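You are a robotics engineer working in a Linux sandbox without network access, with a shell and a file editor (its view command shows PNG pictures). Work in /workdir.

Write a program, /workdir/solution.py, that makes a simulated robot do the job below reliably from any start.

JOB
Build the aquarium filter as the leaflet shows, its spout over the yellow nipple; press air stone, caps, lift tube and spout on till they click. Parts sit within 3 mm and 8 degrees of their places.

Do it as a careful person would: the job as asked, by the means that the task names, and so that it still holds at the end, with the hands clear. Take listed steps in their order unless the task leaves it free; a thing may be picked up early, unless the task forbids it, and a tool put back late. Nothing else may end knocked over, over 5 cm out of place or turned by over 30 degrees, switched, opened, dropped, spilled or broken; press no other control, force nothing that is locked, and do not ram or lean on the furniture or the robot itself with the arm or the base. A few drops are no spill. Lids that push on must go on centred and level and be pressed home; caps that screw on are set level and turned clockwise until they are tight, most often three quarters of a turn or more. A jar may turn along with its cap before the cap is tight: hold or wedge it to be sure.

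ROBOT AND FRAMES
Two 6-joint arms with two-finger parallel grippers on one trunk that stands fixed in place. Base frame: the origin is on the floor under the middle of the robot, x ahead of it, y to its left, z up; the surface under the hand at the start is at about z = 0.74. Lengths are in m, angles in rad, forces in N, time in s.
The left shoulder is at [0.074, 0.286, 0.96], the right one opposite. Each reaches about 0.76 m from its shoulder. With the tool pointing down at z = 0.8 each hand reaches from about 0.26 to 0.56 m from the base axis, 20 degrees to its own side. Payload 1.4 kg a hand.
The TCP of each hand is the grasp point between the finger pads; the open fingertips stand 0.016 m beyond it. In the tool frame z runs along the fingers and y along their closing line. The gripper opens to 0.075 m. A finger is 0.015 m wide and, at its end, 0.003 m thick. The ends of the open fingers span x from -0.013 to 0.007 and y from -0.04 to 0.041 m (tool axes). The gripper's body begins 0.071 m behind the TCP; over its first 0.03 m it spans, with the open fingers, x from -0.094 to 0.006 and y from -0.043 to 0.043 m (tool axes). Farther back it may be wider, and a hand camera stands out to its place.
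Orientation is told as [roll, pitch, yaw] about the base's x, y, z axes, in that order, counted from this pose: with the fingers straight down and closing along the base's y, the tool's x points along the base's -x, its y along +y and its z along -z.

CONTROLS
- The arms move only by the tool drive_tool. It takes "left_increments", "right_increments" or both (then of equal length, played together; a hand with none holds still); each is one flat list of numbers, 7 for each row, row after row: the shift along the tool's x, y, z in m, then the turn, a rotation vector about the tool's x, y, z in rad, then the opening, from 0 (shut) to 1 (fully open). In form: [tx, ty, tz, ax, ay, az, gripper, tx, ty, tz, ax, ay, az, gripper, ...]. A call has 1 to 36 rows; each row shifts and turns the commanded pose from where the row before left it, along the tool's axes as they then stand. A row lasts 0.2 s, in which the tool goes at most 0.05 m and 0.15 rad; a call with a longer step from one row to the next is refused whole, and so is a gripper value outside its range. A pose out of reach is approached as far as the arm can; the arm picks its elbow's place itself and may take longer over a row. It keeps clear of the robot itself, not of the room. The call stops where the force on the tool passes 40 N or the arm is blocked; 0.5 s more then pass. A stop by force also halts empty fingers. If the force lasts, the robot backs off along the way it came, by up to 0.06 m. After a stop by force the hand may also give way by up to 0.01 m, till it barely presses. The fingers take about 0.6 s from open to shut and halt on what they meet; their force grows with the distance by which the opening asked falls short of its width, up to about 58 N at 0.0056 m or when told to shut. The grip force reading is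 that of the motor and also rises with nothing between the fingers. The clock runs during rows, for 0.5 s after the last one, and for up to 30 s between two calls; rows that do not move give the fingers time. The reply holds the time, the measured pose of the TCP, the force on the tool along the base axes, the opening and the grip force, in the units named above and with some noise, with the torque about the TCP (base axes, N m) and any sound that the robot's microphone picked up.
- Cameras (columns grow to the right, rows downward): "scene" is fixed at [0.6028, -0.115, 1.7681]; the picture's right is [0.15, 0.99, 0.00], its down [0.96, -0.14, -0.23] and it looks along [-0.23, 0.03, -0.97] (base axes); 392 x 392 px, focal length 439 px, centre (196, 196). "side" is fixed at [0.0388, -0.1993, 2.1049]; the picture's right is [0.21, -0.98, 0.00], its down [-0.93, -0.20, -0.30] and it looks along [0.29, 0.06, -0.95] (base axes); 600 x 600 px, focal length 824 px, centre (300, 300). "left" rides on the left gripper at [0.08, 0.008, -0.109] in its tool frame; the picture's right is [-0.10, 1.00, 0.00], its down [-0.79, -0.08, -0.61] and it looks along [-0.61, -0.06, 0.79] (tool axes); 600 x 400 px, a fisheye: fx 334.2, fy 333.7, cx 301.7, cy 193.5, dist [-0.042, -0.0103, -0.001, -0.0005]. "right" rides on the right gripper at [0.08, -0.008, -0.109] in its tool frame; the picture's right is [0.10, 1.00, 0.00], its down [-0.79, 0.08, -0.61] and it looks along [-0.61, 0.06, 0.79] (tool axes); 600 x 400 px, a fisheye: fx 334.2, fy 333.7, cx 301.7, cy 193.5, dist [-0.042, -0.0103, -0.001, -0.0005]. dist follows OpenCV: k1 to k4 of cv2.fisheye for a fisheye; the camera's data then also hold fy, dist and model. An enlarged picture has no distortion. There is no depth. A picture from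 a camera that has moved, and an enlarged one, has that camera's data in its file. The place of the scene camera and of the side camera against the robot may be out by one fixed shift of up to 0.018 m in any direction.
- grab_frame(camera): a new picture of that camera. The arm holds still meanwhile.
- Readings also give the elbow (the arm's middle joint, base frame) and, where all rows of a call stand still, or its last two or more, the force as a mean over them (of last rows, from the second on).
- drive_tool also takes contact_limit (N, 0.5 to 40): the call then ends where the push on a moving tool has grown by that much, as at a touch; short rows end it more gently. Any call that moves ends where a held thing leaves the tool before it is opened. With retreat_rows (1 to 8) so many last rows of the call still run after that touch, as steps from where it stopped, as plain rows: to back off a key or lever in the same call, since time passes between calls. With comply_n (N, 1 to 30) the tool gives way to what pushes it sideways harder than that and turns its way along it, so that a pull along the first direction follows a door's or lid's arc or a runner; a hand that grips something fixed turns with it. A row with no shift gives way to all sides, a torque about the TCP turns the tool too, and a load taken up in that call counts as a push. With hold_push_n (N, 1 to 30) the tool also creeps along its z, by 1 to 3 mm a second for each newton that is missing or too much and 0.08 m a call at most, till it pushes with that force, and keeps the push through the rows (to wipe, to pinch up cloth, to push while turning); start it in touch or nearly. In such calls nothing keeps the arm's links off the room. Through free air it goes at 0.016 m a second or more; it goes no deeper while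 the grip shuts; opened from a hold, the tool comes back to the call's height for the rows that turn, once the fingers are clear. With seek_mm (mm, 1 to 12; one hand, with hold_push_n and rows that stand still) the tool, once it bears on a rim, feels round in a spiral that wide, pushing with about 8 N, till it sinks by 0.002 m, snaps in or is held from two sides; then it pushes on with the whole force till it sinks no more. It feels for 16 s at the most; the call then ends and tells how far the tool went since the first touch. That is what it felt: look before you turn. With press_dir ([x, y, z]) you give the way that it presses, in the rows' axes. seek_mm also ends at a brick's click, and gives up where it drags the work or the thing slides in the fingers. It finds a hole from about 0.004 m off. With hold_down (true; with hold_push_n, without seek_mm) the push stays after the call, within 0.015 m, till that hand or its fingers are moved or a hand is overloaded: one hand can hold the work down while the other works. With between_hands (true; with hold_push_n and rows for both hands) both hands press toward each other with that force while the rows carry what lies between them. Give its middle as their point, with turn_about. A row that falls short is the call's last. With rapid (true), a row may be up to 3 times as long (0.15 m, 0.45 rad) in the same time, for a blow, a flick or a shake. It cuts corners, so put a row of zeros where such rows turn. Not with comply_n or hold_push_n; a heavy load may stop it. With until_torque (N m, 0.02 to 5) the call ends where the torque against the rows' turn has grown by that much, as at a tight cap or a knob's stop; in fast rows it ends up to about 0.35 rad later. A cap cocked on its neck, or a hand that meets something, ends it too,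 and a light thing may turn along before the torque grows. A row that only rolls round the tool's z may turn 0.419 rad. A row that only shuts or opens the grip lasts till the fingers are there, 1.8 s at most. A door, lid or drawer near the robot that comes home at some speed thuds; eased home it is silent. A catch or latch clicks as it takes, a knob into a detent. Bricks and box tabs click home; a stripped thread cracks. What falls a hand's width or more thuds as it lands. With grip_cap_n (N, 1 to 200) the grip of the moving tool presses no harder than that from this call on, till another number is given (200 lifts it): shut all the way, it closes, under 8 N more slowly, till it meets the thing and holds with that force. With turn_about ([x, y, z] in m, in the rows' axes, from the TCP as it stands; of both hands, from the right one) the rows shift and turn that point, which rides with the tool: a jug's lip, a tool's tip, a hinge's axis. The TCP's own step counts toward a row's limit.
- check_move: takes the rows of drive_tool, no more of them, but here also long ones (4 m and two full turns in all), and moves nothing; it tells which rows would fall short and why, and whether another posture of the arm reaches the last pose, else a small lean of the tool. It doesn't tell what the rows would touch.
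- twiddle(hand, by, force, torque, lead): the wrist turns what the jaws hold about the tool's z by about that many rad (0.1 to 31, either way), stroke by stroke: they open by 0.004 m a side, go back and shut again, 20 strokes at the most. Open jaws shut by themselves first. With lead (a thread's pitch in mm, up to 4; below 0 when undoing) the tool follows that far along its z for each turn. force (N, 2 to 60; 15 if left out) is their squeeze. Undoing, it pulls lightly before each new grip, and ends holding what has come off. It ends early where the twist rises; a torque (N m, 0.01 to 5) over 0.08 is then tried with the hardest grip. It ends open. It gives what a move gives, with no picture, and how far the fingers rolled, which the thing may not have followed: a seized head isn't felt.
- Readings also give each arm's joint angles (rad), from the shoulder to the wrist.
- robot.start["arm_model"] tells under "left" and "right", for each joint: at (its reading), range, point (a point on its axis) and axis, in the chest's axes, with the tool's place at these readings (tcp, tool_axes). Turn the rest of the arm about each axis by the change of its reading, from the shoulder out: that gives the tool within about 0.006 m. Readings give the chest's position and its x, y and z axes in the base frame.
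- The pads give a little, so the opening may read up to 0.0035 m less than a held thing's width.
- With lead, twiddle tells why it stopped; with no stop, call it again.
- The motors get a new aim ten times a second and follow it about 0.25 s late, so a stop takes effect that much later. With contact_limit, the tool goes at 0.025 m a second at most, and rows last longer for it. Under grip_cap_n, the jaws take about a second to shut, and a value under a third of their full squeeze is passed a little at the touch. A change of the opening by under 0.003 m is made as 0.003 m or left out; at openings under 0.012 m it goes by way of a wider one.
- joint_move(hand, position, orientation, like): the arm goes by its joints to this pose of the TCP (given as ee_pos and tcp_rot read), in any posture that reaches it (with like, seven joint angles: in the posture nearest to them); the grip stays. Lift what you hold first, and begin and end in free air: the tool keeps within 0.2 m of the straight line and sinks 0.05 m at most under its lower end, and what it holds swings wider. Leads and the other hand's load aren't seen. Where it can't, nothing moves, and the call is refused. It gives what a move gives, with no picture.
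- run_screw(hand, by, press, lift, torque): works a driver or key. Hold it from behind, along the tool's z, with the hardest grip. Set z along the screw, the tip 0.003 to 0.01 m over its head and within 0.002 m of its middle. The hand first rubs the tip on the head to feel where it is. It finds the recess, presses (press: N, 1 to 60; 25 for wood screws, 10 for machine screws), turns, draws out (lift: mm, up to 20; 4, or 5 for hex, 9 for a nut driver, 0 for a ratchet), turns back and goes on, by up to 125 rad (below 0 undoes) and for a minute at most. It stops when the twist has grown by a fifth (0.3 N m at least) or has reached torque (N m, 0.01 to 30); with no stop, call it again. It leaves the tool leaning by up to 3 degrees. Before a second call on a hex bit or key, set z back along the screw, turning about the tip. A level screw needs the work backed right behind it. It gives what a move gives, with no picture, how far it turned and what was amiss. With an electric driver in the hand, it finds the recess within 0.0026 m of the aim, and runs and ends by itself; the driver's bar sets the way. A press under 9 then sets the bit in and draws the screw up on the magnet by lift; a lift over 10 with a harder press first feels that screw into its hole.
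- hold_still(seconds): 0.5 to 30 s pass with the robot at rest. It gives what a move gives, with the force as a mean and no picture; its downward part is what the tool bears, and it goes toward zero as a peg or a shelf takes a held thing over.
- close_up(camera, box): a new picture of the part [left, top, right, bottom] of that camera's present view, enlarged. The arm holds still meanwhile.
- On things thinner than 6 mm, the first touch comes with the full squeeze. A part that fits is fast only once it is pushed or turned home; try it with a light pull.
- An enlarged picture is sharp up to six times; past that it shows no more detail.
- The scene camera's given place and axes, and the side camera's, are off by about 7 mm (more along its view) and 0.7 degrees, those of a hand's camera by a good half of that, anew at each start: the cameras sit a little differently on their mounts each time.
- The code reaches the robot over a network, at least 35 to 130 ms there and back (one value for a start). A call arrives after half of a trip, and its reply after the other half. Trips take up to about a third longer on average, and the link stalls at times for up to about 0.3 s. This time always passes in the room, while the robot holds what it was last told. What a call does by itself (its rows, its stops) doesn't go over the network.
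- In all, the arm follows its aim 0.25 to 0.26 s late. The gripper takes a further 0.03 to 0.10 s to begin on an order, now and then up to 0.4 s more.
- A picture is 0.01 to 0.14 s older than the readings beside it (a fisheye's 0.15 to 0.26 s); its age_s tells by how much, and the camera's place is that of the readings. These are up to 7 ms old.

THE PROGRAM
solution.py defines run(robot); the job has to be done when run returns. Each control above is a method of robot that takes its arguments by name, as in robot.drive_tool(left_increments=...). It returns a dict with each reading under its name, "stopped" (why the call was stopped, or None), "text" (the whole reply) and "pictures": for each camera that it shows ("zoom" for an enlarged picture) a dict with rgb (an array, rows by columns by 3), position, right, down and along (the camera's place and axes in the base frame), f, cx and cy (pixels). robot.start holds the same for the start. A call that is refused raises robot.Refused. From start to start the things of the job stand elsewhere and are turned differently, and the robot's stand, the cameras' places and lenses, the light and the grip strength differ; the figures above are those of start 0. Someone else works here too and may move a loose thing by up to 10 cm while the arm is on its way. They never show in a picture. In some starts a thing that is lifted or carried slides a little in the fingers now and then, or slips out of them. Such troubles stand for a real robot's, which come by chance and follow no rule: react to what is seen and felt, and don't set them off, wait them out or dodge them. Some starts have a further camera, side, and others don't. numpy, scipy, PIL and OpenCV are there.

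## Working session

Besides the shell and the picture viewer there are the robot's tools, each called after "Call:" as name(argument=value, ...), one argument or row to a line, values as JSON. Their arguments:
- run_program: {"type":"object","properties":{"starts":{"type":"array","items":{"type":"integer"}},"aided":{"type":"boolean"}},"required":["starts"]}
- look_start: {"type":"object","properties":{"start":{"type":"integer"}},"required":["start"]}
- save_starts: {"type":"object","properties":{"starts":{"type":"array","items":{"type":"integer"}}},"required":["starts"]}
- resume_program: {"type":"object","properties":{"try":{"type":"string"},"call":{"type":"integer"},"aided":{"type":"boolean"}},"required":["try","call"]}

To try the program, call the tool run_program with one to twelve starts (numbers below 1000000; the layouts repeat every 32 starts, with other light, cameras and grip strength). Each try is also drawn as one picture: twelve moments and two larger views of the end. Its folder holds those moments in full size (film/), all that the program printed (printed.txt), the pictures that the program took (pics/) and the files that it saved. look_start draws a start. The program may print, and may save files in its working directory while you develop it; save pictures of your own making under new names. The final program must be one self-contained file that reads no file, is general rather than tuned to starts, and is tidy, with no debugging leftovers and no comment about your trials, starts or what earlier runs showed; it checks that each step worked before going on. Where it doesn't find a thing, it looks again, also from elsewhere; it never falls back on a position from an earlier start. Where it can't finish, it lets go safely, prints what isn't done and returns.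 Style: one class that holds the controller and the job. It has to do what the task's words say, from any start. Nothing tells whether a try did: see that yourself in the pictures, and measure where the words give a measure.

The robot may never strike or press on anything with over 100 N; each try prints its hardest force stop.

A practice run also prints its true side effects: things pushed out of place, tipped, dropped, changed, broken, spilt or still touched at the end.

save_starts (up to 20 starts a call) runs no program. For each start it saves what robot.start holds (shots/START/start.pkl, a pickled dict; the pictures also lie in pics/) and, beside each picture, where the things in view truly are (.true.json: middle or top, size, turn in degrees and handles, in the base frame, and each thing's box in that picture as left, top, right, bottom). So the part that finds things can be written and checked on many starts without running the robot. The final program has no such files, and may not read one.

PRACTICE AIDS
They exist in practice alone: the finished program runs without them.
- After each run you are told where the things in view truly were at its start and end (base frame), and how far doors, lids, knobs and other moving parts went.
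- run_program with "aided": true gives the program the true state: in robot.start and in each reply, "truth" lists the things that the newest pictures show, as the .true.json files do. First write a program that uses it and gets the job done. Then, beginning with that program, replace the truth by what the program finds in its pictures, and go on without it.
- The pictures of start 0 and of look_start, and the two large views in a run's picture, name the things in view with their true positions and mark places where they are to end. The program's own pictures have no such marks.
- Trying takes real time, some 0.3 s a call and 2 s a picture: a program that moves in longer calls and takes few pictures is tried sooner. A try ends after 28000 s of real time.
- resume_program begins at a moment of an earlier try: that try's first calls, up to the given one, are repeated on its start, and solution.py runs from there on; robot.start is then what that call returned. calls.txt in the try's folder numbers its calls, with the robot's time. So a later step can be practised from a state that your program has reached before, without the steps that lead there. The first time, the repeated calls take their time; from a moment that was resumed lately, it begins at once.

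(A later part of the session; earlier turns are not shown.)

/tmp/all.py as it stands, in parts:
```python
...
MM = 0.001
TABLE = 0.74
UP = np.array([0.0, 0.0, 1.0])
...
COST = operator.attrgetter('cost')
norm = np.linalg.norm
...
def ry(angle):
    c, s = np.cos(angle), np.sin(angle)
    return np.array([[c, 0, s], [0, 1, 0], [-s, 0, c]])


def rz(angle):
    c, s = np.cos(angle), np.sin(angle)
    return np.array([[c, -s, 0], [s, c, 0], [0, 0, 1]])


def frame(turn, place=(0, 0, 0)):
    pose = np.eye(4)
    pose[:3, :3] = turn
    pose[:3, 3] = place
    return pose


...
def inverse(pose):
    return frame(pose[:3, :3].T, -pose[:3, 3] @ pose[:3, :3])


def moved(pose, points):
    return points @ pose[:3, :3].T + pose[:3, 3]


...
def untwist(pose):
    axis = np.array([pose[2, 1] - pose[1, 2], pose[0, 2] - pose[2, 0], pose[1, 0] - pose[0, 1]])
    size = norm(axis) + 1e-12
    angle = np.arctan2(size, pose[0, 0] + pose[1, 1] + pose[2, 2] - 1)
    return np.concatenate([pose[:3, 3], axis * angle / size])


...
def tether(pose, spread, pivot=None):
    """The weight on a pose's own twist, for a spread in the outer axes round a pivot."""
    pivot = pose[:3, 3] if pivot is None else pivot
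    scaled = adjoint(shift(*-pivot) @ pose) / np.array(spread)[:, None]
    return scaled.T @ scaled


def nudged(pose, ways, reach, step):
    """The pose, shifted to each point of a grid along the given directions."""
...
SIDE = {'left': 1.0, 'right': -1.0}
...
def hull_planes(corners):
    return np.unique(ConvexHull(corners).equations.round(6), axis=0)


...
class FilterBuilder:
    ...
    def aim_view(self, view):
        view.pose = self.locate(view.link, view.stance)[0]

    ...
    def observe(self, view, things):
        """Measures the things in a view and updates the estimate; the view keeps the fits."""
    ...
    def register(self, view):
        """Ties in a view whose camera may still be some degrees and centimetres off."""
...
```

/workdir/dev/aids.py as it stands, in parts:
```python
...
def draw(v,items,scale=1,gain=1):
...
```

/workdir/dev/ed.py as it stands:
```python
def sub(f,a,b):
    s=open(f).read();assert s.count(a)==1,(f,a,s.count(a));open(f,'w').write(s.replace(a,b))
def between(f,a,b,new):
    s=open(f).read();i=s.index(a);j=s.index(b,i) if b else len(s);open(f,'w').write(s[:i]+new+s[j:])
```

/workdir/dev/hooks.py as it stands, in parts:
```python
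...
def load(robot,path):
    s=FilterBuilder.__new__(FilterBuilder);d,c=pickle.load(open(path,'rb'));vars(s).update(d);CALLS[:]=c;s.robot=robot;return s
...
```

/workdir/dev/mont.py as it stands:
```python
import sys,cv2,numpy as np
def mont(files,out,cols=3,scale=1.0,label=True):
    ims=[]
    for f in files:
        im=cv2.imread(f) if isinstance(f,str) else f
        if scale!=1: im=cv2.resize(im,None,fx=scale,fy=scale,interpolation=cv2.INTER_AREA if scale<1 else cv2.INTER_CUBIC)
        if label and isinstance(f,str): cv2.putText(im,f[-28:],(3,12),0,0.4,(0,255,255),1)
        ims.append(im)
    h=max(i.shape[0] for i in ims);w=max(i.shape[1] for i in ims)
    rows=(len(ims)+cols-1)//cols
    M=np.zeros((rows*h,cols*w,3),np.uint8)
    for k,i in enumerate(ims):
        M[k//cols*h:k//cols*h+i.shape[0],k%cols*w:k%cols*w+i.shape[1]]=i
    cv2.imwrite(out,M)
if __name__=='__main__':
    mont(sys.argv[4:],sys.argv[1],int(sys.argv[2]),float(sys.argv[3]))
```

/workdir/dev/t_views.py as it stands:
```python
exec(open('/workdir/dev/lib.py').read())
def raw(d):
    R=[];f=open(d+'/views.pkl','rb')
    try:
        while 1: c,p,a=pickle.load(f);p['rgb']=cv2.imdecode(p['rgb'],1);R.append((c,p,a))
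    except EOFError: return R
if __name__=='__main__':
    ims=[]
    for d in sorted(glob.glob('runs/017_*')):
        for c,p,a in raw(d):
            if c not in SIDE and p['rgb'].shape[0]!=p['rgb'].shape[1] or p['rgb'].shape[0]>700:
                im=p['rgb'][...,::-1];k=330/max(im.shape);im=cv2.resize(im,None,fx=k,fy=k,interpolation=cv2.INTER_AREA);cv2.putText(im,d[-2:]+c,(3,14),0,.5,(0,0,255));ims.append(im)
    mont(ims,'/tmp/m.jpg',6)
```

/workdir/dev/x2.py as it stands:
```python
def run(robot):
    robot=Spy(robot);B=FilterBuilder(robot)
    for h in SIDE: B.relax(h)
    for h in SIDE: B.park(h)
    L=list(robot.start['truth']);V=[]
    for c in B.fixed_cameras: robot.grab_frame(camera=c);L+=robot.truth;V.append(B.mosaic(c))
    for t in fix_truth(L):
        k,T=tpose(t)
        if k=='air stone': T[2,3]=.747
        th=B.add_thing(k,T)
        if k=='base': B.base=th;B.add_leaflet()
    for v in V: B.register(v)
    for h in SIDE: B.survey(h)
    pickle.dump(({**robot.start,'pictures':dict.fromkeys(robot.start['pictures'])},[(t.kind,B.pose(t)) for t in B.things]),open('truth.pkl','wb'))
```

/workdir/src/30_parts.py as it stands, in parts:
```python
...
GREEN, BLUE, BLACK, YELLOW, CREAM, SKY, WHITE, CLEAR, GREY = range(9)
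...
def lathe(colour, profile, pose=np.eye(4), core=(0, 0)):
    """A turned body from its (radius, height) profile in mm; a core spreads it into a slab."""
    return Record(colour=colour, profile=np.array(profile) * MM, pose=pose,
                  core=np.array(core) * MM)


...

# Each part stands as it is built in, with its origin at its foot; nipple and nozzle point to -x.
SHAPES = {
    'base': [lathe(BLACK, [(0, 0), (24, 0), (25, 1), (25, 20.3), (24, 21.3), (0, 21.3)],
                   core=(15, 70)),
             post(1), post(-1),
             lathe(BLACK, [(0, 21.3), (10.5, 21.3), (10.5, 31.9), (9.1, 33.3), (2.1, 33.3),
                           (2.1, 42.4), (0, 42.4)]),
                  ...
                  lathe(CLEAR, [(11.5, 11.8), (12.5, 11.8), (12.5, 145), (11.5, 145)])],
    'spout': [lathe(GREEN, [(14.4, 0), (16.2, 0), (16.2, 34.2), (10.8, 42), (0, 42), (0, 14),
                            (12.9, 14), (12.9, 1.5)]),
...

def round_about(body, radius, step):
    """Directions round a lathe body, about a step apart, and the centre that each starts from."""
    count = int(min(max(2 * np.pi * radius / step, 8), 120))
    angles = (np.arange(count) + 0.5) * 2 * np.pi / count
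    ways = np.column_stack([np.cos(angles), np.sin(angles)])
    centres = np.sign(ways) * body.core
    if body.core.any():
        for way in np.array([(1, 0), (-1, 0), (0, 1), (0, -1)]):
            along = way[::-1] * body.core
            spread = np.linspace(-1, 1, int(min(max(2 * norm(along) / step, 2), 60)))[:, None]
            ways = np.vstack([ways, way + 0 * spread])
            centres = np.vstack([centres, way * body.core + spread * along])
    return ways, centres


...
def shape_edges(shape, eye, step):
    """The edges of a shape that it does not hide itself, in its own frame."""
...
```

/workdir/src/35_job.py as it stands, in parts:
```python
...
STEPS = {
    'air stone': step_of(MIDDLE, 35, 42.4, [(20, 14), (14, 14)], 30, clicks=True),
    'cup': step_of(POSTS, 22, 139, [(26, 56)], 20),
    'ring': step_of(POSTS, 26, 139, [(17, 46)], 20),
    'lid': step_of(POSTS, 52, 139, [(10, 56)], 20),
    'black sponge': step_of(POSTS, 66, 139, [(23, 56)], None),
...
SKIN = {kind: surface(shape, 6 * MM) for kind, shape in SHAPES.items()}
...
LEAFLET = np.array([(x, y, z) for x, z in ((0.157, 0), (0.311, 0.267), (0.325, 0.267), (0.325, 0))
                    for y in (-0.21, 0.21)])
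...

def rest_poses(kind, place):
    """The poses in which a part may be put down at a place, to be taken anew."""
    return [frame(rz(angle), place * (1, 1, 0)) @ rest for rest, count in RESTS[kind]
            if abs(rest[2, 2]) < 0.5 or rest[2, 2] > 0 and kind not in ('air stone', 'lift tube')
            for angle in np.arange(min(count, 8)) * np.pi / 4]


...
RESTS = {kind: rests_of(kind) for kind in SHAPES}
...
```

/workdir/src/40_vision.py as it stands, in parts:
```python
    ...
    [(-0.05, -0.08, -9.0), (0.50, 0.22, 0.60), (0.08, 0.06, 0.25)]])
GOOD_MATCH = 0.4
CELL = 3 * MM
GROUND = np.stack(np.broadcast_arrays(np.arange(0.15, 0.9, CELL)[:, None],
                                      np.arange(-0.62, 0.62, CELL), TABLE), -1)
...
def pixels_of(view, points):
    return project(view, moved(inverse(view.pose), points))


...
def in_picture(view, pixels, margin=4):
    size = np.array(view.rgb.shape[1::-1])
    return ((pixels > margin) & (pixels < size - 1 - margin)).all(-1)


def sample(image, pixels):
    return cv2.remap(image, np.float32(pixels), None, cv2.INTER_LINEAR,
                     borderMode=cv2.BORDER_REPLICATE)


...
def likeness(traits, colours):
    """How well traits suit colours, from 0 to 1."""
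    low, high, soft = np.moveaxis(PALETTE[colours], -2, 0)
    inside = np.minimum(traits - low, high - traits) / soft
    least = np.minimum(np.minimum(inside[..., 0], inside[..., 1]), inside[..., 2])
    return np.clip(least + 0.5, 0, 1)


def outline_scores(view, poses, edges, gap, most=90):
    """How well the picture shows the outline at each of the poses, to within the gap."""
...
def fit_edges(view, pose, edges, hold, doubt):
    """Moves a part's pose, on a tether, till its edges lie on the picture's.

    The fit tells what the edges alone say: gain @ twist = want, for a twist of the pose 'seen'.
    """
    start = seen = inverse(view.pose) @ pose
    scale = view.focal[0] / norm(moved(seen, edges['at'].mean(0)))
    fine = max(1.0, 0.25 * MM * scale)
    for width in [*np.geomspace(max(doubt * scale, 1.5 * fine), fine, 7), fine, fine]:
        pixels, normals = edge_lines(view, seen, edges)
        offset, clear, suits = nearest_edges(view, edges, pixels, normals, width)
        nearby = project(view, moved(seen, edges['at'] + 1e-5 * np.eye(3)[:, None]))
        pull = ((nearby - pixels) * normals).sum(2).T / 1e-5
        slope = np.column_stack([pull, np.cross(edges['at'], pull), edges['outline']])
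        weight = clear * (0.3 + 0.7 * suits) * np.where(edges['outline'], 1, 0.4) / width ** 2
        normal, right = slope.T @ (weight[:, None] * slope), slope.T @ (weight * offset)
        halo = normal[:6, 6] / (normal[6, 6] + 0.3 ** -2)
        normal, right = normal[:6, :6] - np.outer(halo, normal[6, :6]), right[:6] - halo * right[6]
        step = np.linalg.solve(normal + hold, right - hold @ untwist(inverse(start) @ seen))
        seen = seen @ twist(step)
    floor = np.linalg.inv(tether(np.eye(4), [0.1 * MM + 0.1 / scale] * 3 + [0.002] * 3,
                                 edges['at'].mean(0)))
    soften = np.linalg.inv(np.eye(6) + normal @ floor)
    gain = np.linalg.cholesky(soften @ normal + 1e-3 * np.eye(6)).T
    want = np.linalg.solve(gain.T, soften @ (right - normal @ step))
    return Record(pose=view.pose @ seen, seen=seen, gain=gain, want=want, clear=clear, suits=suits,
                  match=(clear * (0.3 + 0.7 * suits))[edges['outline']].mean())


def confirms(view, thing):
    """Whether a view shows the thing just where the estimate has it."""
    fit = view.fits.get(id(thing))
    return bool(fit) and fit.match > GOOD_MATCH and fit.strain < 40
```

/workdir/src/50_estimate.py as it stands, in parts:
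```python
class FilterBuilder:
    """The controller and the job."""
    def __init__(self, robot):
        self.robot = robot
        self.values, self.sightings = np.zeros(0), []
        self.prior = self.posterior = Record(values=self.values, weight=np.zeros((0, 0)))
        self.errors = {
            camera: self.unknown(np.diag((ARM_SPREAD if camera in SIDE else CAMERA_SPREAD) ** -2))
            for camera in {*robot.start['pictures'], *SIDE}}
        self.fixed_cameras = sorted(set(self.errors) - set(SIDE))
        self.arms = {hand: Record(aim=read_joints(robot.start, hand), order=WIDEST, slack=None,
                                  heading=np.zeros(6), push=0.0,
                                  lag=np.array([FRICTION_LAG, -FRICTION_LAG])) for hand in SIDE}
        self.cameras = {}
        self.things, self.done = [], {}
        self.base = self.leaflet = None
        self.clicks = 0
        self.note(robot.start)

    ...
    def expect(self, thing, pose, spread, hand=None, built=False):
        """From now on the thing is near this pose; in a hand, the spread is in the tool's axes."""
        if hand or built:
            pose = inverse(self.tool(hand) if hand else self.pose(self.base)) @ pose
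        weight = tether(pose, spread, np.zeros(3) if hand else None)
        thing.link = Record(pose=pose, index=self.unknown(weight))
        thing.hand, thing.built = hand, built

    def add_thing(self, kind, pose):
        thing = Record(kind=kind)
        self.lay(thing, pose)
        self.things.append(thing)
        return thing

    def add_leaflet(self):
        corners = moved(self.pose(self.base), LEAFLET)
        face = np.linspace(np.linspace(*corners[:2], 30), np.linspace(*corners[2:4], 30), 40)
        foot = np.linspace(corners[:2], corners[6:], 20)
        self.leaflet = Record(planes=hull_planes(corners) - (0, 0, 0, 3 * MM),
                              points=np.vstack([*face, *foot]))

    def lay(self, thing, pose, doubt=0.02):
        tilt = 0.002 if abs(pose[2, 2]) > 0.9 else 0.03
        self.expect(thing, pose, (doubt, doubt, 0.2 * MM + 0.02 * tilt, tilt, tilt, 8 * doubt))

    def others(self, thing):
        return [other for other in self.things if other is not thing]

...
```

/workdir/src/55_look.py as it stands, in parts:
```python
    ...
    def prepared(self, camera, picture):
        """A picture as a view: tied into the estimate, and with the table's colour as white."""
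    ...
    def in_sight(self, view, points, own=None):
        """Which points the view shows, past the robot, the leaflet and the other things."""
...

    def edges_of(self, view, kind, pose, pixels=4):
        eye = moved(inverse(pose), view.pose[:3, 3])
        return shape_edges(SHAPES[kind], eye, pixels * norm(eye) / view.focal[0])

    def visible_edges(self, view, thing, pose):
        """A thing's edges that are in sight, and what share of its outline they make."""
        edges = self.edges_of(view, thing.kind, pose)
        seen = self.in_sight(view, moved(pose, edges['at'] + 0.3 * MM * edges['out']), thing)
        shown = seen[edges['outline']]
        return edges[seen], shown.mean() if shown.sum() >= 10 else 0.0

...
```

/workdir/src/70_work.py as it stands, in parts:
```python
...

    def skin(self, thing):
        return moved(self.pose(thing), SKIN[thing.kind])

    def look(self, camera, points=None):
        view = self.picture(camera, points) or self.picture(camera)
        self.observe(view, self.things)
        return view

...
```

View /tmp/m.jpg

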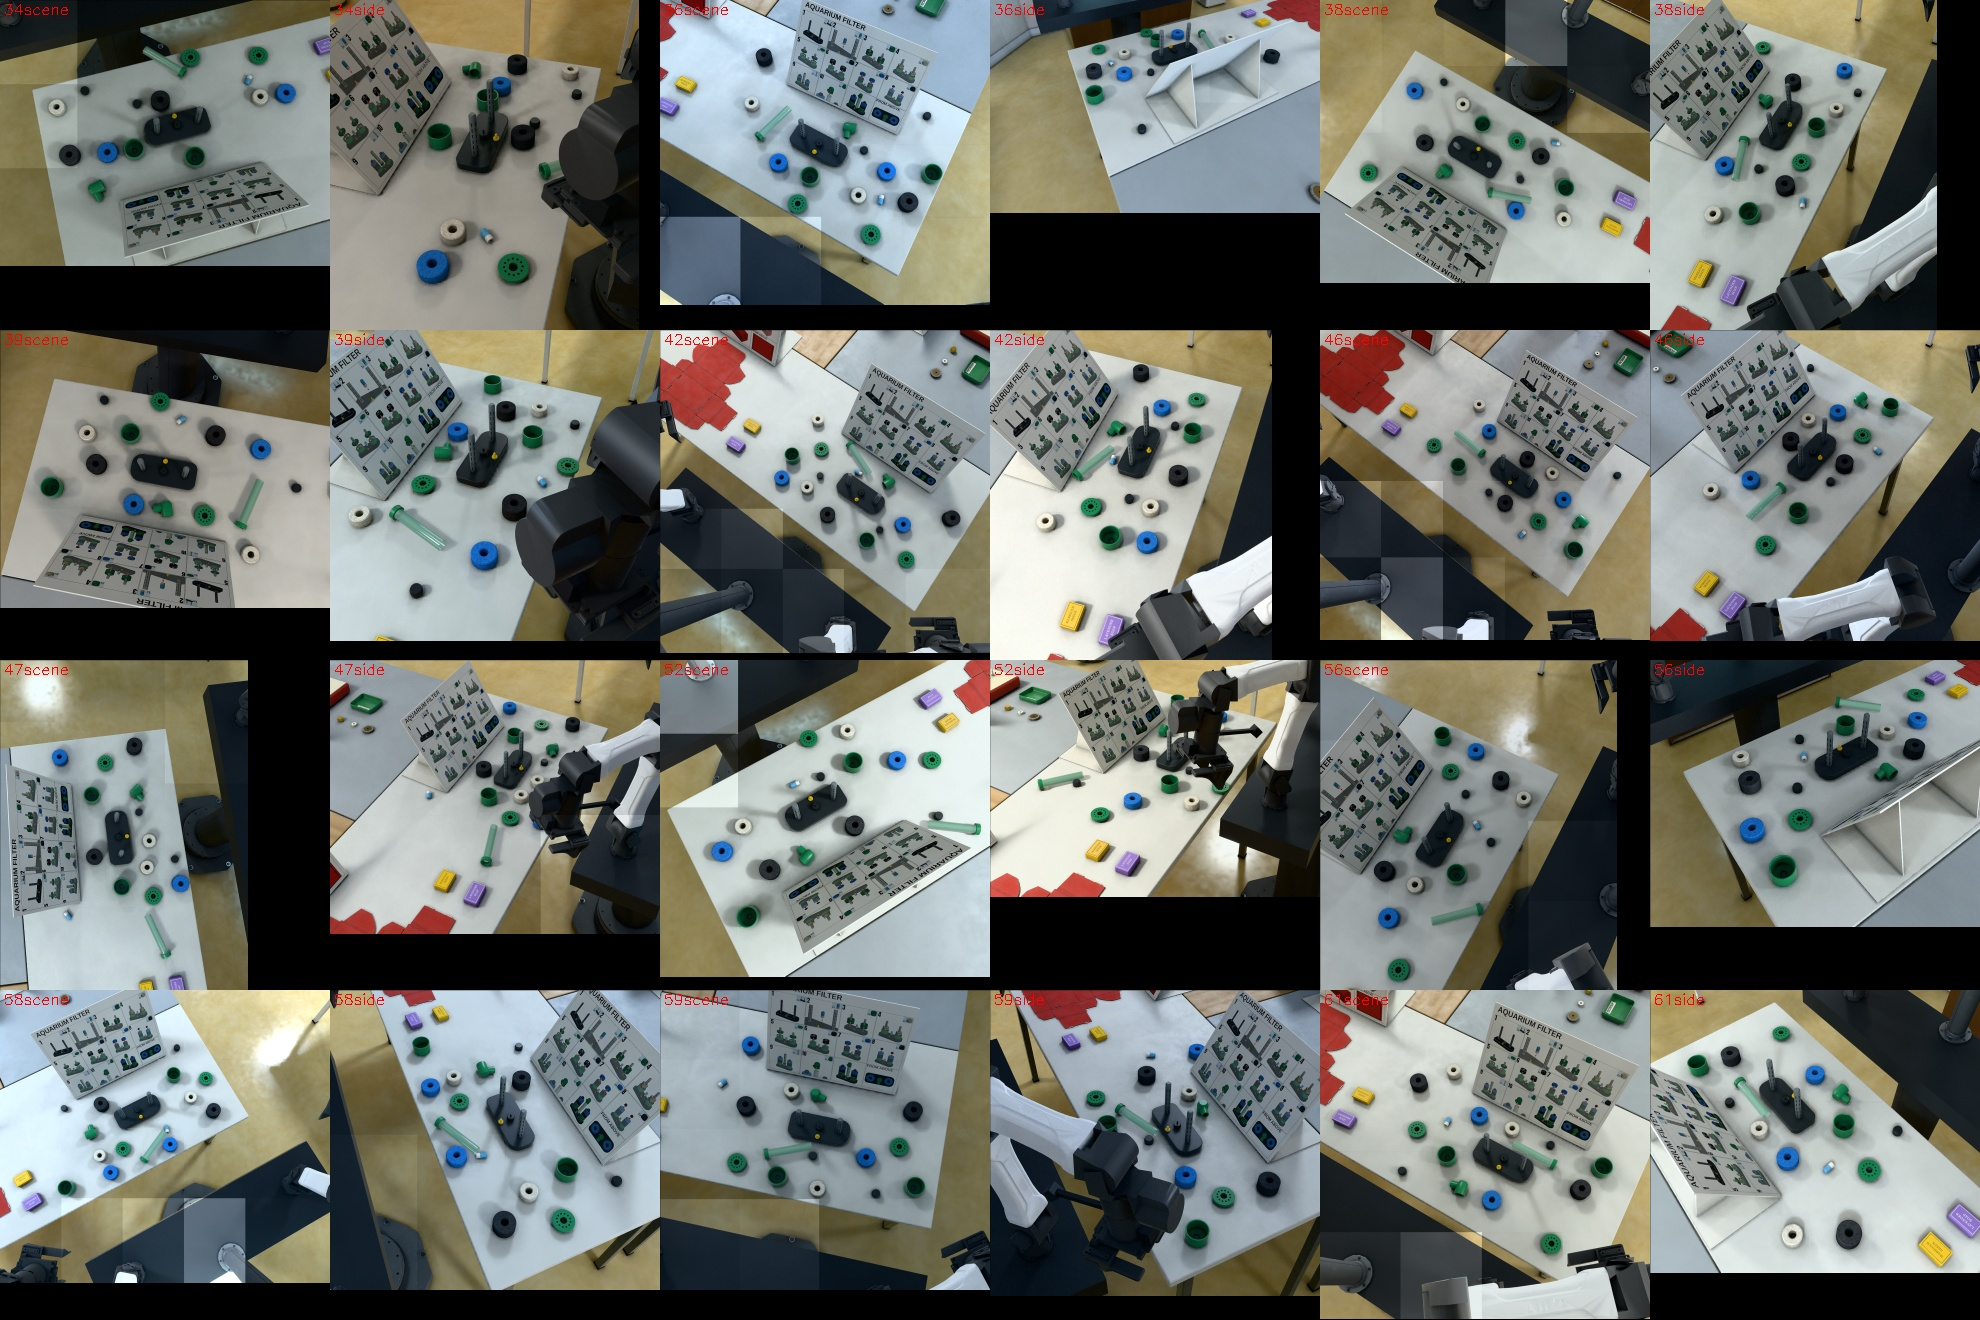

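```bash
cd /workdir && cat > /tmp/e.py <<'EOF'
exec(open('/workdir/dev/ed.py').read())
f='src/30_parts.py'
between(f,"    'spout': [lathe","}\n\n\ndef round_about","""    'spout': [lathe(GREEN, [(8, 10), (10.4, 10), (10.4, 35.8), (8, 35.8)],
                    frame(ry(-np.pi / 2), (0, 0, 26 * MM))),
              lathe(GREEN, [(14.4, 0), (16.2, 0), (16.2, 34.2), (10.8, 42), (0, 42), (0, 14),
                            (12.9, 14), (12.9, 1.5)])],
""")
sub(f,"nipple and nozzle point to -x.\n","nipple and nozzle point to -x.\n# Its last body is the one by whose colour it is sought.\n")
f='src/40_vision.py'
sub(f,"""    return Record(pose=view.pose @ seen, seen=seen, gain=gain, want=want, clear=clear, suits=suits,
                  match=(clear * (0.3 + 0.7 * suits))[edges['outline']].mean())
""","""    beyond = likeness(sample(view.traits, (pixels + 3 * fine * normals)[None]), edges['colour'])[0]
    matches, outline = clear * (0.3 + 0.7 * suits), edges['outline']
    rating = ((clear * (0.1 + 0.9 * suits) * (1 - 0.6 * beyond))[outline].mean()
              * (0.7 + 0.3 * (clear[~outline].sum() + 1) / ((~outline).sum() + 2)))
    return Record(pose=view.pose @ seen, seen=seen, gain=gain, want=want, rating=rating,
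                  match=matches[outline].mean())
""")
sub(f,"def confirms(",'''def colour_spots(views, kind):
    """Places over the table that have a part's colour in about its size, the plainest first."""
    body = SHAPES[kind][-1]
    ground = GROUND + moved(RESTS[kind][-1][0], middle_of(body))[2] * UP - TABLE * UP
    total, count = 0, 0.01
    for view in views:
        pixels = pixels_of(view, ground)
        inside = in_picture(view, pixels)
        total, count = total + inside * likeness(sample(view.traits, pixels), body.colour), count + inside
    size = body.profile[:, 0].max() / CELL
    near, far = (cv2.GaussianBlur(total / count, (0, 0), scale * size) for scale in (0.7, 1.6))
    spots = near - far
    peaks = (spots > 0.05) & (spots == cv2.dilate(spots, np.ones((9, 9))))
    return ground[peaks][np.argsort(-spots[peaks])]


def edges_of(view, kind, pose, pixels=4):
    eye = moved(inverse(pose), view.pose[:3, 3])
    return shape_edges(SHAPES[kind], eye, pixels * norm(eye) / view.focal[0])


def likely_poses(view, kind, spot):
    """For each way to rest, the pose near a spot that suits the view best; the three best."""
    found, middle = [], middle_of(SHAPES[kind][-1])
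    for rest, turns in RESTS[kind]:
        trials = []
        for angle in np.arange(turns) * 2 * np.pi / turns:
            pose = frame(rz(angle)) @ rest
            pose[:2, 3] += (spot - moved(pose, middle))[:2]
            ways = rz(angle).T[:2] * ([[1.0], [0.25]] if kind == 'lift tube' else 1)
            poses = nudged(pose, ways, 0.06 if kind == 'lift tube' else 0.015, 3 * MM)
            scores = outline_scores(view, poses, edges_of(view, kind, pose), 2.5 * MM, 60)
            trials.append(Record(cost=-scores.max(), pose=poses[scores.argmax()]))
        found.append(min(trials, key=COST))
    return [trial.pose for trial in sorted(found, key=COST)[:3] if trial.cost < -0.1]


def confirms(''')
sub('src/30_parts.py',"def round_about(",'''def middle_of(body):
    return moved(body.pose, (body.profile[:, 1].min() + body.profile[:, 1].max()) / 2 * UP)


def round_about(''')
f='src/55_look.py'
between(f,"    def edges_of(self","    def visible_edges","")
sub(f,"self.edges_of(","edges_of(")
open('src/57_find.py','w').write('''
    # ------------------------------------------------------------ finding the parts

    def missing(self):
        return [kind for kind in SHAPES if sum(thing.kind == kind for thing in self.things)
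                < (len(STEPS[kind].sides) if kind in STEPS else 1)]

    def vacant(self, kind, spot):
        radius = SHAPES[kind][-1].profile[:, 0].max()
        return all(norm(self.skin(thing) - spot, axis=1).min() > 0.8 * radius for thing in self.things)

    def candidates(self, views, kind):
        """Poses at which the views seem to show a part of this kind, each with a rating."""
        spots, found = colour_spots(views, kind)[:60], []
        shown = np.transpose([self.in_sight(view, spots) for view in views])
        spots = [(spot, list(itertools.compress(views, seen))) for spot, seen in zip(spots, shown)
                 if seen.any() and self.vacant(kind, spot)]
        for spot, showing in spots[:7]:
            showing.sort(key=lambda view: norm(view.pose[:3, 3] - spot) / view.focal[0])
            for pose in likely_poses(showing[0], kind, spot):
                ratings = []
                for view in showing[:5]:
                    covariance = np.linalg.inv(tether(pose, resting_spread(pose, MM, 0.05), spot))
                    fit = self.fit(view, Record(kind=kind), pose, covariance)
                    if fit:
                        pose = pose if ratings else fit.pose
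                        ratings.append((fit.rating * fit.share, fit.share))
                total, shares = np.sum([(0, 0.1), *ratings], 0)
                found.append(Record(kind=kind, pose=pose, rating=total / shares))
        return found

    def discover(self, views):
        """Adds the missing parts that the views show, the plainest first."""
        count = None
        while count != len(self.things):
            count, kinds = len(self.things), self.missing()
            found = [one for kind in (['base'] if 'base' in kinds else kinds)
                     for one in self.candidates(views, kind) if one.rating > GOOD_RATING]
            for one in sorted(found, key=lambda one: -one.rating):
                middle = moved(one.pose, middle_of(SHAPES[one.kind][-1]))
                if one.kind in self.missing() and self.vacant(one.kind, middle):
                    self.add_thing(one.kind, one.pose)

''')
f='src/50_estimate.py'
between(f,"    def add_thing(","    def others(",'''    def add_thing(self, kind, pose):
        thing = self.base if kind == 'base' else Record(kind=kind)
        self.lay(thing, pose)
        self.things.append(thing)
        if thing is self.base and not self.leaflet:
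            corners = moved(pose, LEAFLET)
            face = np.linspace(np.linspace(*corners[:2], 30), np.linspace(*corners[2:4], 30), 40)
            foot = np.linspace(corners[:2], corners[6:], 20)
            self.leaflet = Record(planes=hull_planes(corners) - (0, 0, 0, 3 * MM),
                                  points=np.vstack([*face, *foot]))
        return thing

    def lay(self, thing, pose, doubt=0.02):
        self.expect(thing, pose, resting_spread(pose, doubt, 8 * doubt))

    def skin(self, thing):
        return moved(self.pose(thing), SKIN[thing.kind])

''')
sub(f,"self.base = self.leaflet = None","self.base, self.leaflet = Record(kind='base'), None")
between('src/70_work.py',"    def skin(","    def look(","")
sub('src/35_job.py',"def rest_poses(",'''def resting_spread(pose, doubt, turn):
    """How far a resting part may be off its pose; one on its side may also have rolled."""
    tilt = 0.002 if abs(pose[2, 2]) > 0.9 else 0.03
    return doubt, doubt, 0.2 * MM + 0.02 * tilt, tilt, tilt, turn


def rest_poses(''')
sub('src/40_vision.py',"GOOD_MATCH = 0.4\n","GOOD_MATCH, GOOD_RATING = 0.4, 0.25\n")
EOF
python3 /tmp/e.py; sed -i '/B.base=th;B.add_leaflet()/d' dev/t_plan.py dev/t_plan2.py dev/x2.py dev/x1.py
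cat > dev/t_find.py <<'EOF'
__name__='x'
exec(open('/workdir/dev/t_views.py').read())
def views_of(B,d,which=lambda c,i:True):
    for i,(c,p,a) in enumerate(raw(d)):
        for h,(q,hd,o) in a.items(): B.arms[h].q,B.arms[h].heading,B.arms[h].opening=q,hd,o
        if c in SIDE: B.arms[c].slack=None
        first=c not in B.cameras;v=B.prepared(c,p);v.name=c
        if c in SIDE or not first: yield v
def judge(kind,P,truth):
    best=(9,9)
    for k,T in truth:
        if k==kind:
            m=middle_of(SHAPES[k][-1]);a=np.arccos(np.clip(P[:3,2]@T[:3,2],-1,1)) if k not in('spout','base') else norm(untwist(inverse(P)@T)[3:])
            best=min(best,(norm(moved(P,m)-moved(T,m)),a))
    return best
if sys.argv[0].endswith('t_find.py'):
  for d in sys.argv[1:]:
    start,truth=pickle.load(open(d+'/truth.pkl','rb'));B=FilterBuilder(Record(start=start));v=next(views_of(B,d));t0=time.time();C=[]
    old=B.candidates
    def cand(views,kind): r=old(views,kind);C.extend(r);return r
    B.candidates=cand;B.discover([v])
    D=dict(truth)['base']@inverse(B.pose(B.base));ok=lambda k,P:(lambda e:e[0]<.02 and e[1]<.3)(judge(k,D@P,truth))
    print(d[-7:],'%.0fs'%(time.time()-t0),len(truth),'missing',B.missing(),'WRONG',[(t.kind,judge(t.kind,D@B.pose(t),truth)) for t in B.things if not ok(t.kind,B.pose(t))],
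      ' '.join('%s %s/%.0f'%(k[:4],','.join('%.0f'%(100*r) for r in sorted({c.rating for c in C if c.kind==k and ok(k,c.pose)})[::-1][:2]),100*max([0]+[c.rating for c in C if c.kind==k and not ok(k,c.pose)])) for k in SHAPES),flush=True)
EOF
python3 dev/t_find.py runs/017_*
```

```text
start34 14s 16 missing [] WRONG [('cup', (np.float64(0.001588955183923944), np.float64(3.1196258492946236)))] base 29/3 air  56/39 cup 45,44/46 ring 49,48/22 lid 59,57/40 blac 64,53/20 blue 64,63/26 cap 68,56/50 lift 59,58/9 spou 62/40
start36 14s 16 missing [] WRONG [('cup', (np.float64(0.005887855104236847), np.float64(3.1290439454605417)))] base 30/3 air  55/29 cup 53,53/55 ring 49,43/22 lid 69,63/41 blac 62,56/43 blue 68,63/23 cap 74,72/55 lift 58,57/12 spou 70/52
start38 16s 16 missing [] WRONG [('cup', (np.float64(0.0028348615930144185), np.float64(3.1339631916865844)))] base 29/9 air  32/18 cup 47,47/48 ring 54,43/20 lid 63,58/44 blac 65,62/18 blue 70,61/23 cap 66,60/47 lift 57,35/21 spou 61/33
start39 14s 16 missing [] WRONG [] base 26/0 air  52/25 cup 53,53/51 ring 43,32/21 lid 71,59/42 blac 67,63/22 blue 73,59/20 cap 72,69/51 lift 64,64/8 spou 66/33
start42 14s 16 missing [] WRONG [('cap', (np.float64(0.3364917152114721), np.float64(1.545706135532566))), ('cup', (np.float64(0.003597118230712891), np.float64(3.131865987569708)))] base 26/3 air  50/23 cup 47,46/46 ring 48,38/24 lid 61,51/39 blac 54,53/41 blue 62,58/26 cap 61,54/55 lift 52,51/10 spou 58/39
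start46 15s 16 missing [] WRONG [('cup', (np.float64(0.0025590019843931035), np.float64(3.1395156279091747)))] base 29/6 air  44/37 cup 54,50/55 ring 58,41/26 lid 65,62/42 blac 60,55/33 blue 68,66/28 cap 72,61/57 lift 53,52/17 spou 63/29
start47 15s 16 missing [] WRONG [('cup', (np.float64(0.0009867670372989412), np.float64(3.1330190113824905)))] base 30/7 air  31/23 cup 60,54/60 ring 51,49/17 lid 69,64/49 blac 64,55/31 blue 70,62/26 cap 65,62/49 lift 59,57/17 spou 61/36Traceback (most recent call last):
  File "/workdir/dev/t_find.py", line 22, in <module>
    D=dict(truth)['base']@inverse(B.pose(B.base));ok=lambda k,P:(lambda e:e[0]<.02 and e[1]<.3)(judge(k,D@P,truth))
                                  ~~~~~~^^^^^^^^
  File "/tmp/all.py", line 935, in pose
    return self.locate(*self.anchor(thing))[0]
                        ~~~~~~~~~~~^^^^^^^
  File "/tmp/all.py", line 930, in anchor
    if thing.hand:
       ^^^^^^^^^^
AttributeError: 'types.SimpleNamespace' object has no attribute 'hand'
```

```bash
cd /workdir && cat > /tmp/e.py <<'EOF'
exec(open('/workdir/dev/ed.py').read())
f='src/40_vision.py'
sub(f,"(0.7 + 0.3 * (clear[~outline].sum() + 1) / ((~outline).sum() + 2)))","(0.85 + 0.3 * (clear[~outline] - 0.4).sum() / outline.sum()))")
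sub(f,"GOOD_RATING = 0.4, 0.25","GOOD_RATING = 0.4, 0.2")
f='dev/t_find.py'
between(f,"if sys.argv[0]",None,'''if sys.argv[0].endswith('t_find.py'):
  ims=[]
  for d in sys.argv[2:]:
    start,truth=pickle.load(open(d+'/truth.pkl','rb'));B=FilterBuilder(Record(start=start));G=views_of(B,d);V=[next(G)];t0=time.time();C=[]
    old=B.candidates
    def cand(views,kind): r=old(views,kind);C.extend(r);return r
    B.candidates=cand;B.discover(V)
    if sys.argv[1]=='2':
        B.register(V[0])
        for v in G: B.register(v);V.append(v)
        for v in V: B.aim_view(v);B.observe(v,B.things)
        for v in V: B.aim_view(v)
        B.things=[];C.clear();t0=time.time();B.discover(V)
    D=dict(truth)['base']@inverse(B.pose(B.base));ok=lambda k,P:(lambda e:e[0]<.02 and e[1]<.3)(judge(k,D@P,truth))
    far=lambda c:B.vacant(c.kind,moved(c.pose,middle_of(SHAPES[c.kind][-1])))
    print(d[-2:],'%.0fs'%(time.time()-t0),B.missing(),[(t.kind,np.round(judge(t.kind,D@B.pose(t),truth),3)) for t in B.things if not ok(t.kind,B.pose(t))],
      ' '.join('%s %s/%.0f/%.0f'%(k[:4],','.join('%.0f'%(100*r) for r in sorted({c.rating for c in C if c.kind==k and ok(k,c.pose)})[::-1][:2]),*(100*max([0]+[c.rating for c in C if c.kind==k and not ok(k,c.pose) and far(c)==f]) for f in(0,1))) for k in SHAPES),flush=True)
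    for c in [c for c in C if not ok(c.kind,c.pose) and far(c) and c.rating>.3]+[Record(kind=t.kind,pose=B.pose(t),rating=0) for t in B.things if not ok(t.kind,B.pose(t))]+[c for c in C if ok(c.kind,c.pose) and c.rating<.35 and c.kind!='base']:
        p=pixels_of(V[0],c.pose[:3,3]);im=cv2.getRectSubPix(draw(V[0],[(c.kind,c.pose)],1,190),(140,140),tuple(p));cv2.putText(im,'%s %s %.2f'%(d[-2:],c.kind[:4],c.rating),(2,12),0,.4,(0,0,255));ims.append(im)
  if ims: mont(ims,'/tmp/m.jpg',10)
''')
EOF
python3 /tmp/e.py; python3 dev/t_find.py 1 runs/017_*; tail -n +17 /tmp/a.txt
```

```text
34 15s [] [('cup', array([0.002, 3.12 ]))] base 30/0/3 air  55/29/40 cup 45,44/45/0 ring 51,51/23/20 lid 57,55/41/0 blac 67,55/20/14 blue 67,66/26/0 cap 71,58/53/28 lift 59,58/0/10 spou 62/40/23
36 16s [] [('cup', array([0.006, 3.129]))] base 31/0/4 air  54/15/30 cup 54,53/54/15 ring 52,45/22/15 lid 67,63/43/0 blac 65,59/44/34 blue 71,66/23/0 cap 76,73/57/27 lift 59,59/0/11 spou 70/52/27
38 20s [] [('cup', array([0.003, 3.134]))] base 30/0/9 air  33/19/14 cup 47,47/47/0 ring 57,46/20/7 lid 62,56/45/0 blac 67,64/18/15 blue 73,63/24/0 cap 69,62/50/26 lift 55,33/0/23 spou 61/35/25
39 15s [] [] base 26/0/0 air  52/18/26 cup 53,52/52/17 ring 45,34/21/9 lid 68,60/44/0 blac 70,66/21/22 blue 77,61/20/0 cap 74,71/54/30 lift 62,62/0/9 spou 66/36/0
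42 14s [] [('cap', array([0.336, 1.546]))] base 26/0/3 air  50/15/23 cup 48,47/46/18 ring 51,40/25/24 lid 61,49/40/0 blac 56,55/24/42 blue 65,60/27/0 cap 63,56/57/43 lift 53,53/9/11 spou 59/42/23
46 15s [] [('cup', array([0.003, 3.14 ]))] base 30/0/6 air  44/31/38 cup 54,51/54/0 ring 61,43/27/10 lid 63,61/43/0 blac 62,58/27/34 blue 71,69/29/0 cap 74,63/59/45 lift 53,53/0/16 spou 65/30/24
47 17s [] [] base 31/0/7 air  31/15/23 cup 61,54/59/0 ring 53,51/18/11 lid 69,62/48/0 blac 67,58/27/34 blue 73,65/27/0 cap 67,64/51/34 lift 60,59/0/18 spou 63/37/0
52 16s [] [('lift tube', array([0.009, 1.465])), ('cup', array([0.005, 3.122])), ('cup', array([0.007, 3.122]))] base 23/0/0 air  50/15/23 cup 39,38/41/0 ring 55,48/26/38 lid 57,52/38/0 blac 50,46/19/18 blue 59,53/27/0 cap 68,62/51/41 lift /52/54 spou 62/31/24
56 17s [] [] base 31/0/11 air  58/19/25 cup 53,52/51/0 ring 62,61/28/8 lid 61,54/41/0 blac 64,58/36/38 blue 71,65/38/0 cap 75,70/57/45 lift 63,63/0/20 spou 64/31/31
58 15s [] [('lift tube', array([0.01 , 1.468])), ('air stone', array([0.003, 1.546])), ('cup', array([0.003, 3.133])), ('cap', array([0.658, 1.519]))] base 31/0/3 air  /54/39 cup 50,50/54/0 ring 51,47/25/29 lid 64,63/44/0 blac 68,66/24/27 blue 69,65/23/0 cap 73/57/37 lift /0/60 spou 60/28/29
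59 15s [] [('spout', array([0.001, 3.067])), ('lift tube', array([0.009, 1.448]))] base 27/0/0 air  54/14/22 cup 53,53/49/0 ring 57,45/20/27 lid 60,59/43/0 blac 63,62/25/37 blue 68,65/23/0 cap 57,55/41/22 lift /60/61 spou /61/0
61 15s [] [('cup', array([0.002, 3.133])), ('cup', array([0.002, 3.131]))] base 28/0/5 air  48/14/22 cup 48,45/53/0 ring 57,43/24/11 lid 57,54/39/0 blac 71,69/38/43 blue 74,70/24/0 cap 68,67/51/24 lift 55,55/5/13 spou 57/32/29
12 69s air  7.5r(6,0>6) 3.5l(30,0>60) P34/18 | lift 4.6l(15,15>90) P34/30 | spou 4.7r(16,10>78) P34/30
13 61s air  3.4r(42,0>48) P34/18 | cap 3.5r(30,0>30) P34/18 | lift 3.5l(14,0>78) P34/30 | spou 7.8r(14,0>14) 4.2r(31,10>60) P34/30
16 65s air  3.3r(24,0>66) P34/30 | lift 5.2l(46,0>46) 2.2r(32,0>60) P33/30 | spou 8.0r(38,0>38) 4.4r(31,10>60) P31/30
17 73s air  3.2r(30,0>60) P34/18 | lift 5.8r(2,0>2) 2.0r(50,0>42) P34/30 | spou 5.2r(49,10>42) P34/30
18 71s air  4.2l(42,0>48) P34/6 | lift 2.8r(35,0>57) P34/18 | spou 7.8r(10,0>10) 4.2r(31,10>60) P34/18
19 59s air  4.1r(24,0>66) P34/18 | lift 3.9r(2,0>90) P34/30 | spou 5.1r(12,10>84) P34/30
```

View /tmp/m.jpg

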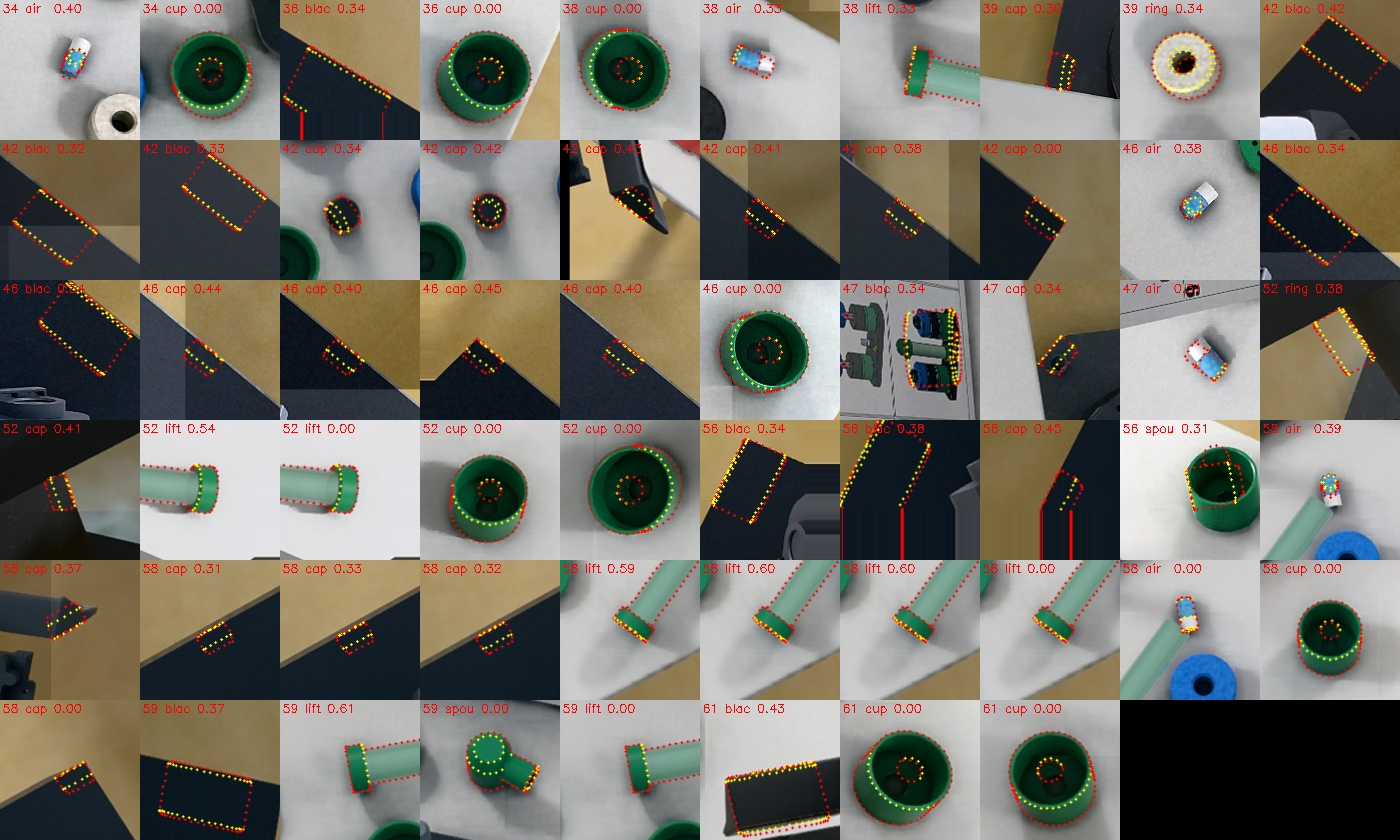

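```bash
cd /workdir && grep -E "look|CHECK" runs/012_start0/log.txt | cut -c1-110 | awk -F'[p ]' '1' | sed -n '17,24p;33,40p;97,108p'; python3 dev/mont.py /tmp/m.jpg 3 0.85 runs/012_start0/v0{55,56,62,69,70}.jpg runs/012_start0/v134.jpg
```

```text
[123 p54 209s] look left [-0.8  1.2 -0. ] base:0.68/70%/187
[125 p55 211s] look left [-0.9 -0.3 -0.2] cup:0.55/92%/3
[131 p56 219s] look left [ 0.1 -0.  -0. ] *cup:0.70/79%/6
[133 p57 224s] look left [ 0.5 -0.1  0.4] *cup:0.70/82%/16 ring:0.38/49%/2 base:0.40/45%/108
[135 p58 227s] look left [ 0.1 -0.3 -0.1] *cup:0.62/79%/6 ring:0.29/47%/2 cap:0.95/100%/1 spou:0.77/53%/9 base
[153 p59 257s] look left [-0.6 -0.8  0.1] ring:0.19/37%/2 lift:0.48/93%/2 base:0.39/59%/169
[154 p60 257s] CHECKPOINT cup-1
[157 p61 276s] look right [ 1.  -1.1  0.2] cup:0.47/100%/74
[205 p70 358s] look right [-0.4  0.2  0.4] *ring:0.84/68%/0
[207 p71 363s] look right [ 0.5 -1.1  0.2] *ring:0.59/77%/2 base:0.79/21%/2
[211 p72 368s] look right [-0.5  0.9 -0.1] *ring:0.72/72%/0
[227 p73 395s] look right [ 0.3 -0.5 -0. ] base:0.75/38%/2
[228 p74 396s] CHECKPOINT ring-1
[230 p75 408s] look right [ 2.9 -3.8 -2.2] base:0.63/31%/32
[232 p76 410s] look right [ 0.6  0.3 -1.1] ring:0.65/100%/4
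[243 p77 421s] look right [-0.9  1.8  1. ] *ring:0.71/79%/0
[482 p135 1207s] look right [ 4.4 -1.2  1.8] +lid:0.33/34%/361 +blac:0.12/38%/305
[484 p136 1208s] look right [ 0.9 -0.3  0.5] cap:0.76/100%/32
[503 p137 1227s] look right [-2.7  0.4 -1.3] *cap:0.90/45%/0
[505 p138 1233s] look right [ 0.4 -0.3 -0.2] +cup:0.35/48%/12 +lid:0.33/37%/2 +blac:0.17/56%/11 +blue:0.05/70%
[508 p139 1238s] look right [-0.3  0.3  0.2] +blue:0.05/65%/641 *cap:0.79/49%/1 +air :0.00/46%/0
[510 p140 1248s] look left [ 0.2 -0.3  0.7] +lid:0.36/39%/4 +blac:0.12/56%/183 +blue:0.14/77%/422 +cup:0.29/49
[511 p141 1250s] look left [0.3 0.1 0.4] +blue:0.04/83%/1523 *cap:0.85/35%/4 lift:0.45/31%/3
[524 p143 1278s] look left [-0.3  0.1 -0.2] +blue:0.05/73%/1309 *cap:0.75/32%/5 lift:0.44/32%/13
[536 p144 1351s] look right [-0.1 -0.4 -0.7] +cup:0.35/48%/1 +lid:0.33/39%/0 +blac:0.17/55%/156 +blue:0.03/69%
[537 p145 1352s] CHECKPOINT lift0
[540 p146 1365s] look right [ 2.7  0.  -0.6] 
[542 p147 1367s] look right [ 0.1 -0.4 -0.3] lift:0.69/51%/18 spou:0.76/73%/4[ WARN:0@0.025] global loadsave.cpp:275 findDecoder imread_('runs/012_start0/v134.jpg'): can't open/read file: check file path/integrity
Traceback (most recent call last):
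  File "/workdir/dev/mont.py", line 16, in <module>
    mont(sys.argv[4:],sys.argv[1],int(sys.argv[2]),float(sys.argv[3]))
    ~~~~^^^^^^^^^^^^^^^^^^^^^^^^^^^^^^^^^^^^^^^^^^^^^^^^^^^^^^^^^^^^^^
  File "/workdir/dev/mont.py", line 6, in mont
    if scale!=1: im=cv2.resize(im,None,fx=scale,fy=scale,interpolation=cv2.INTER_AREA if scale<1 else cv2.INTER_CUBIC)
                    ~~~~~~~~~~^^^^^^^^^^^^^^^^^^^^^^^^^^^^^^^^^^^^^^^^^^^^^^^^^^^^^^^^^^^^^^^^^^^^^^^^^^^^^^^^^^^^^^^^
cv2.error: OpenCV(4.12.0) /io/opencv/modules/imgproc/src/resize.cpp:4208: error: (-215:Assertion failed) !ssize.empty() in function 'resize'
```

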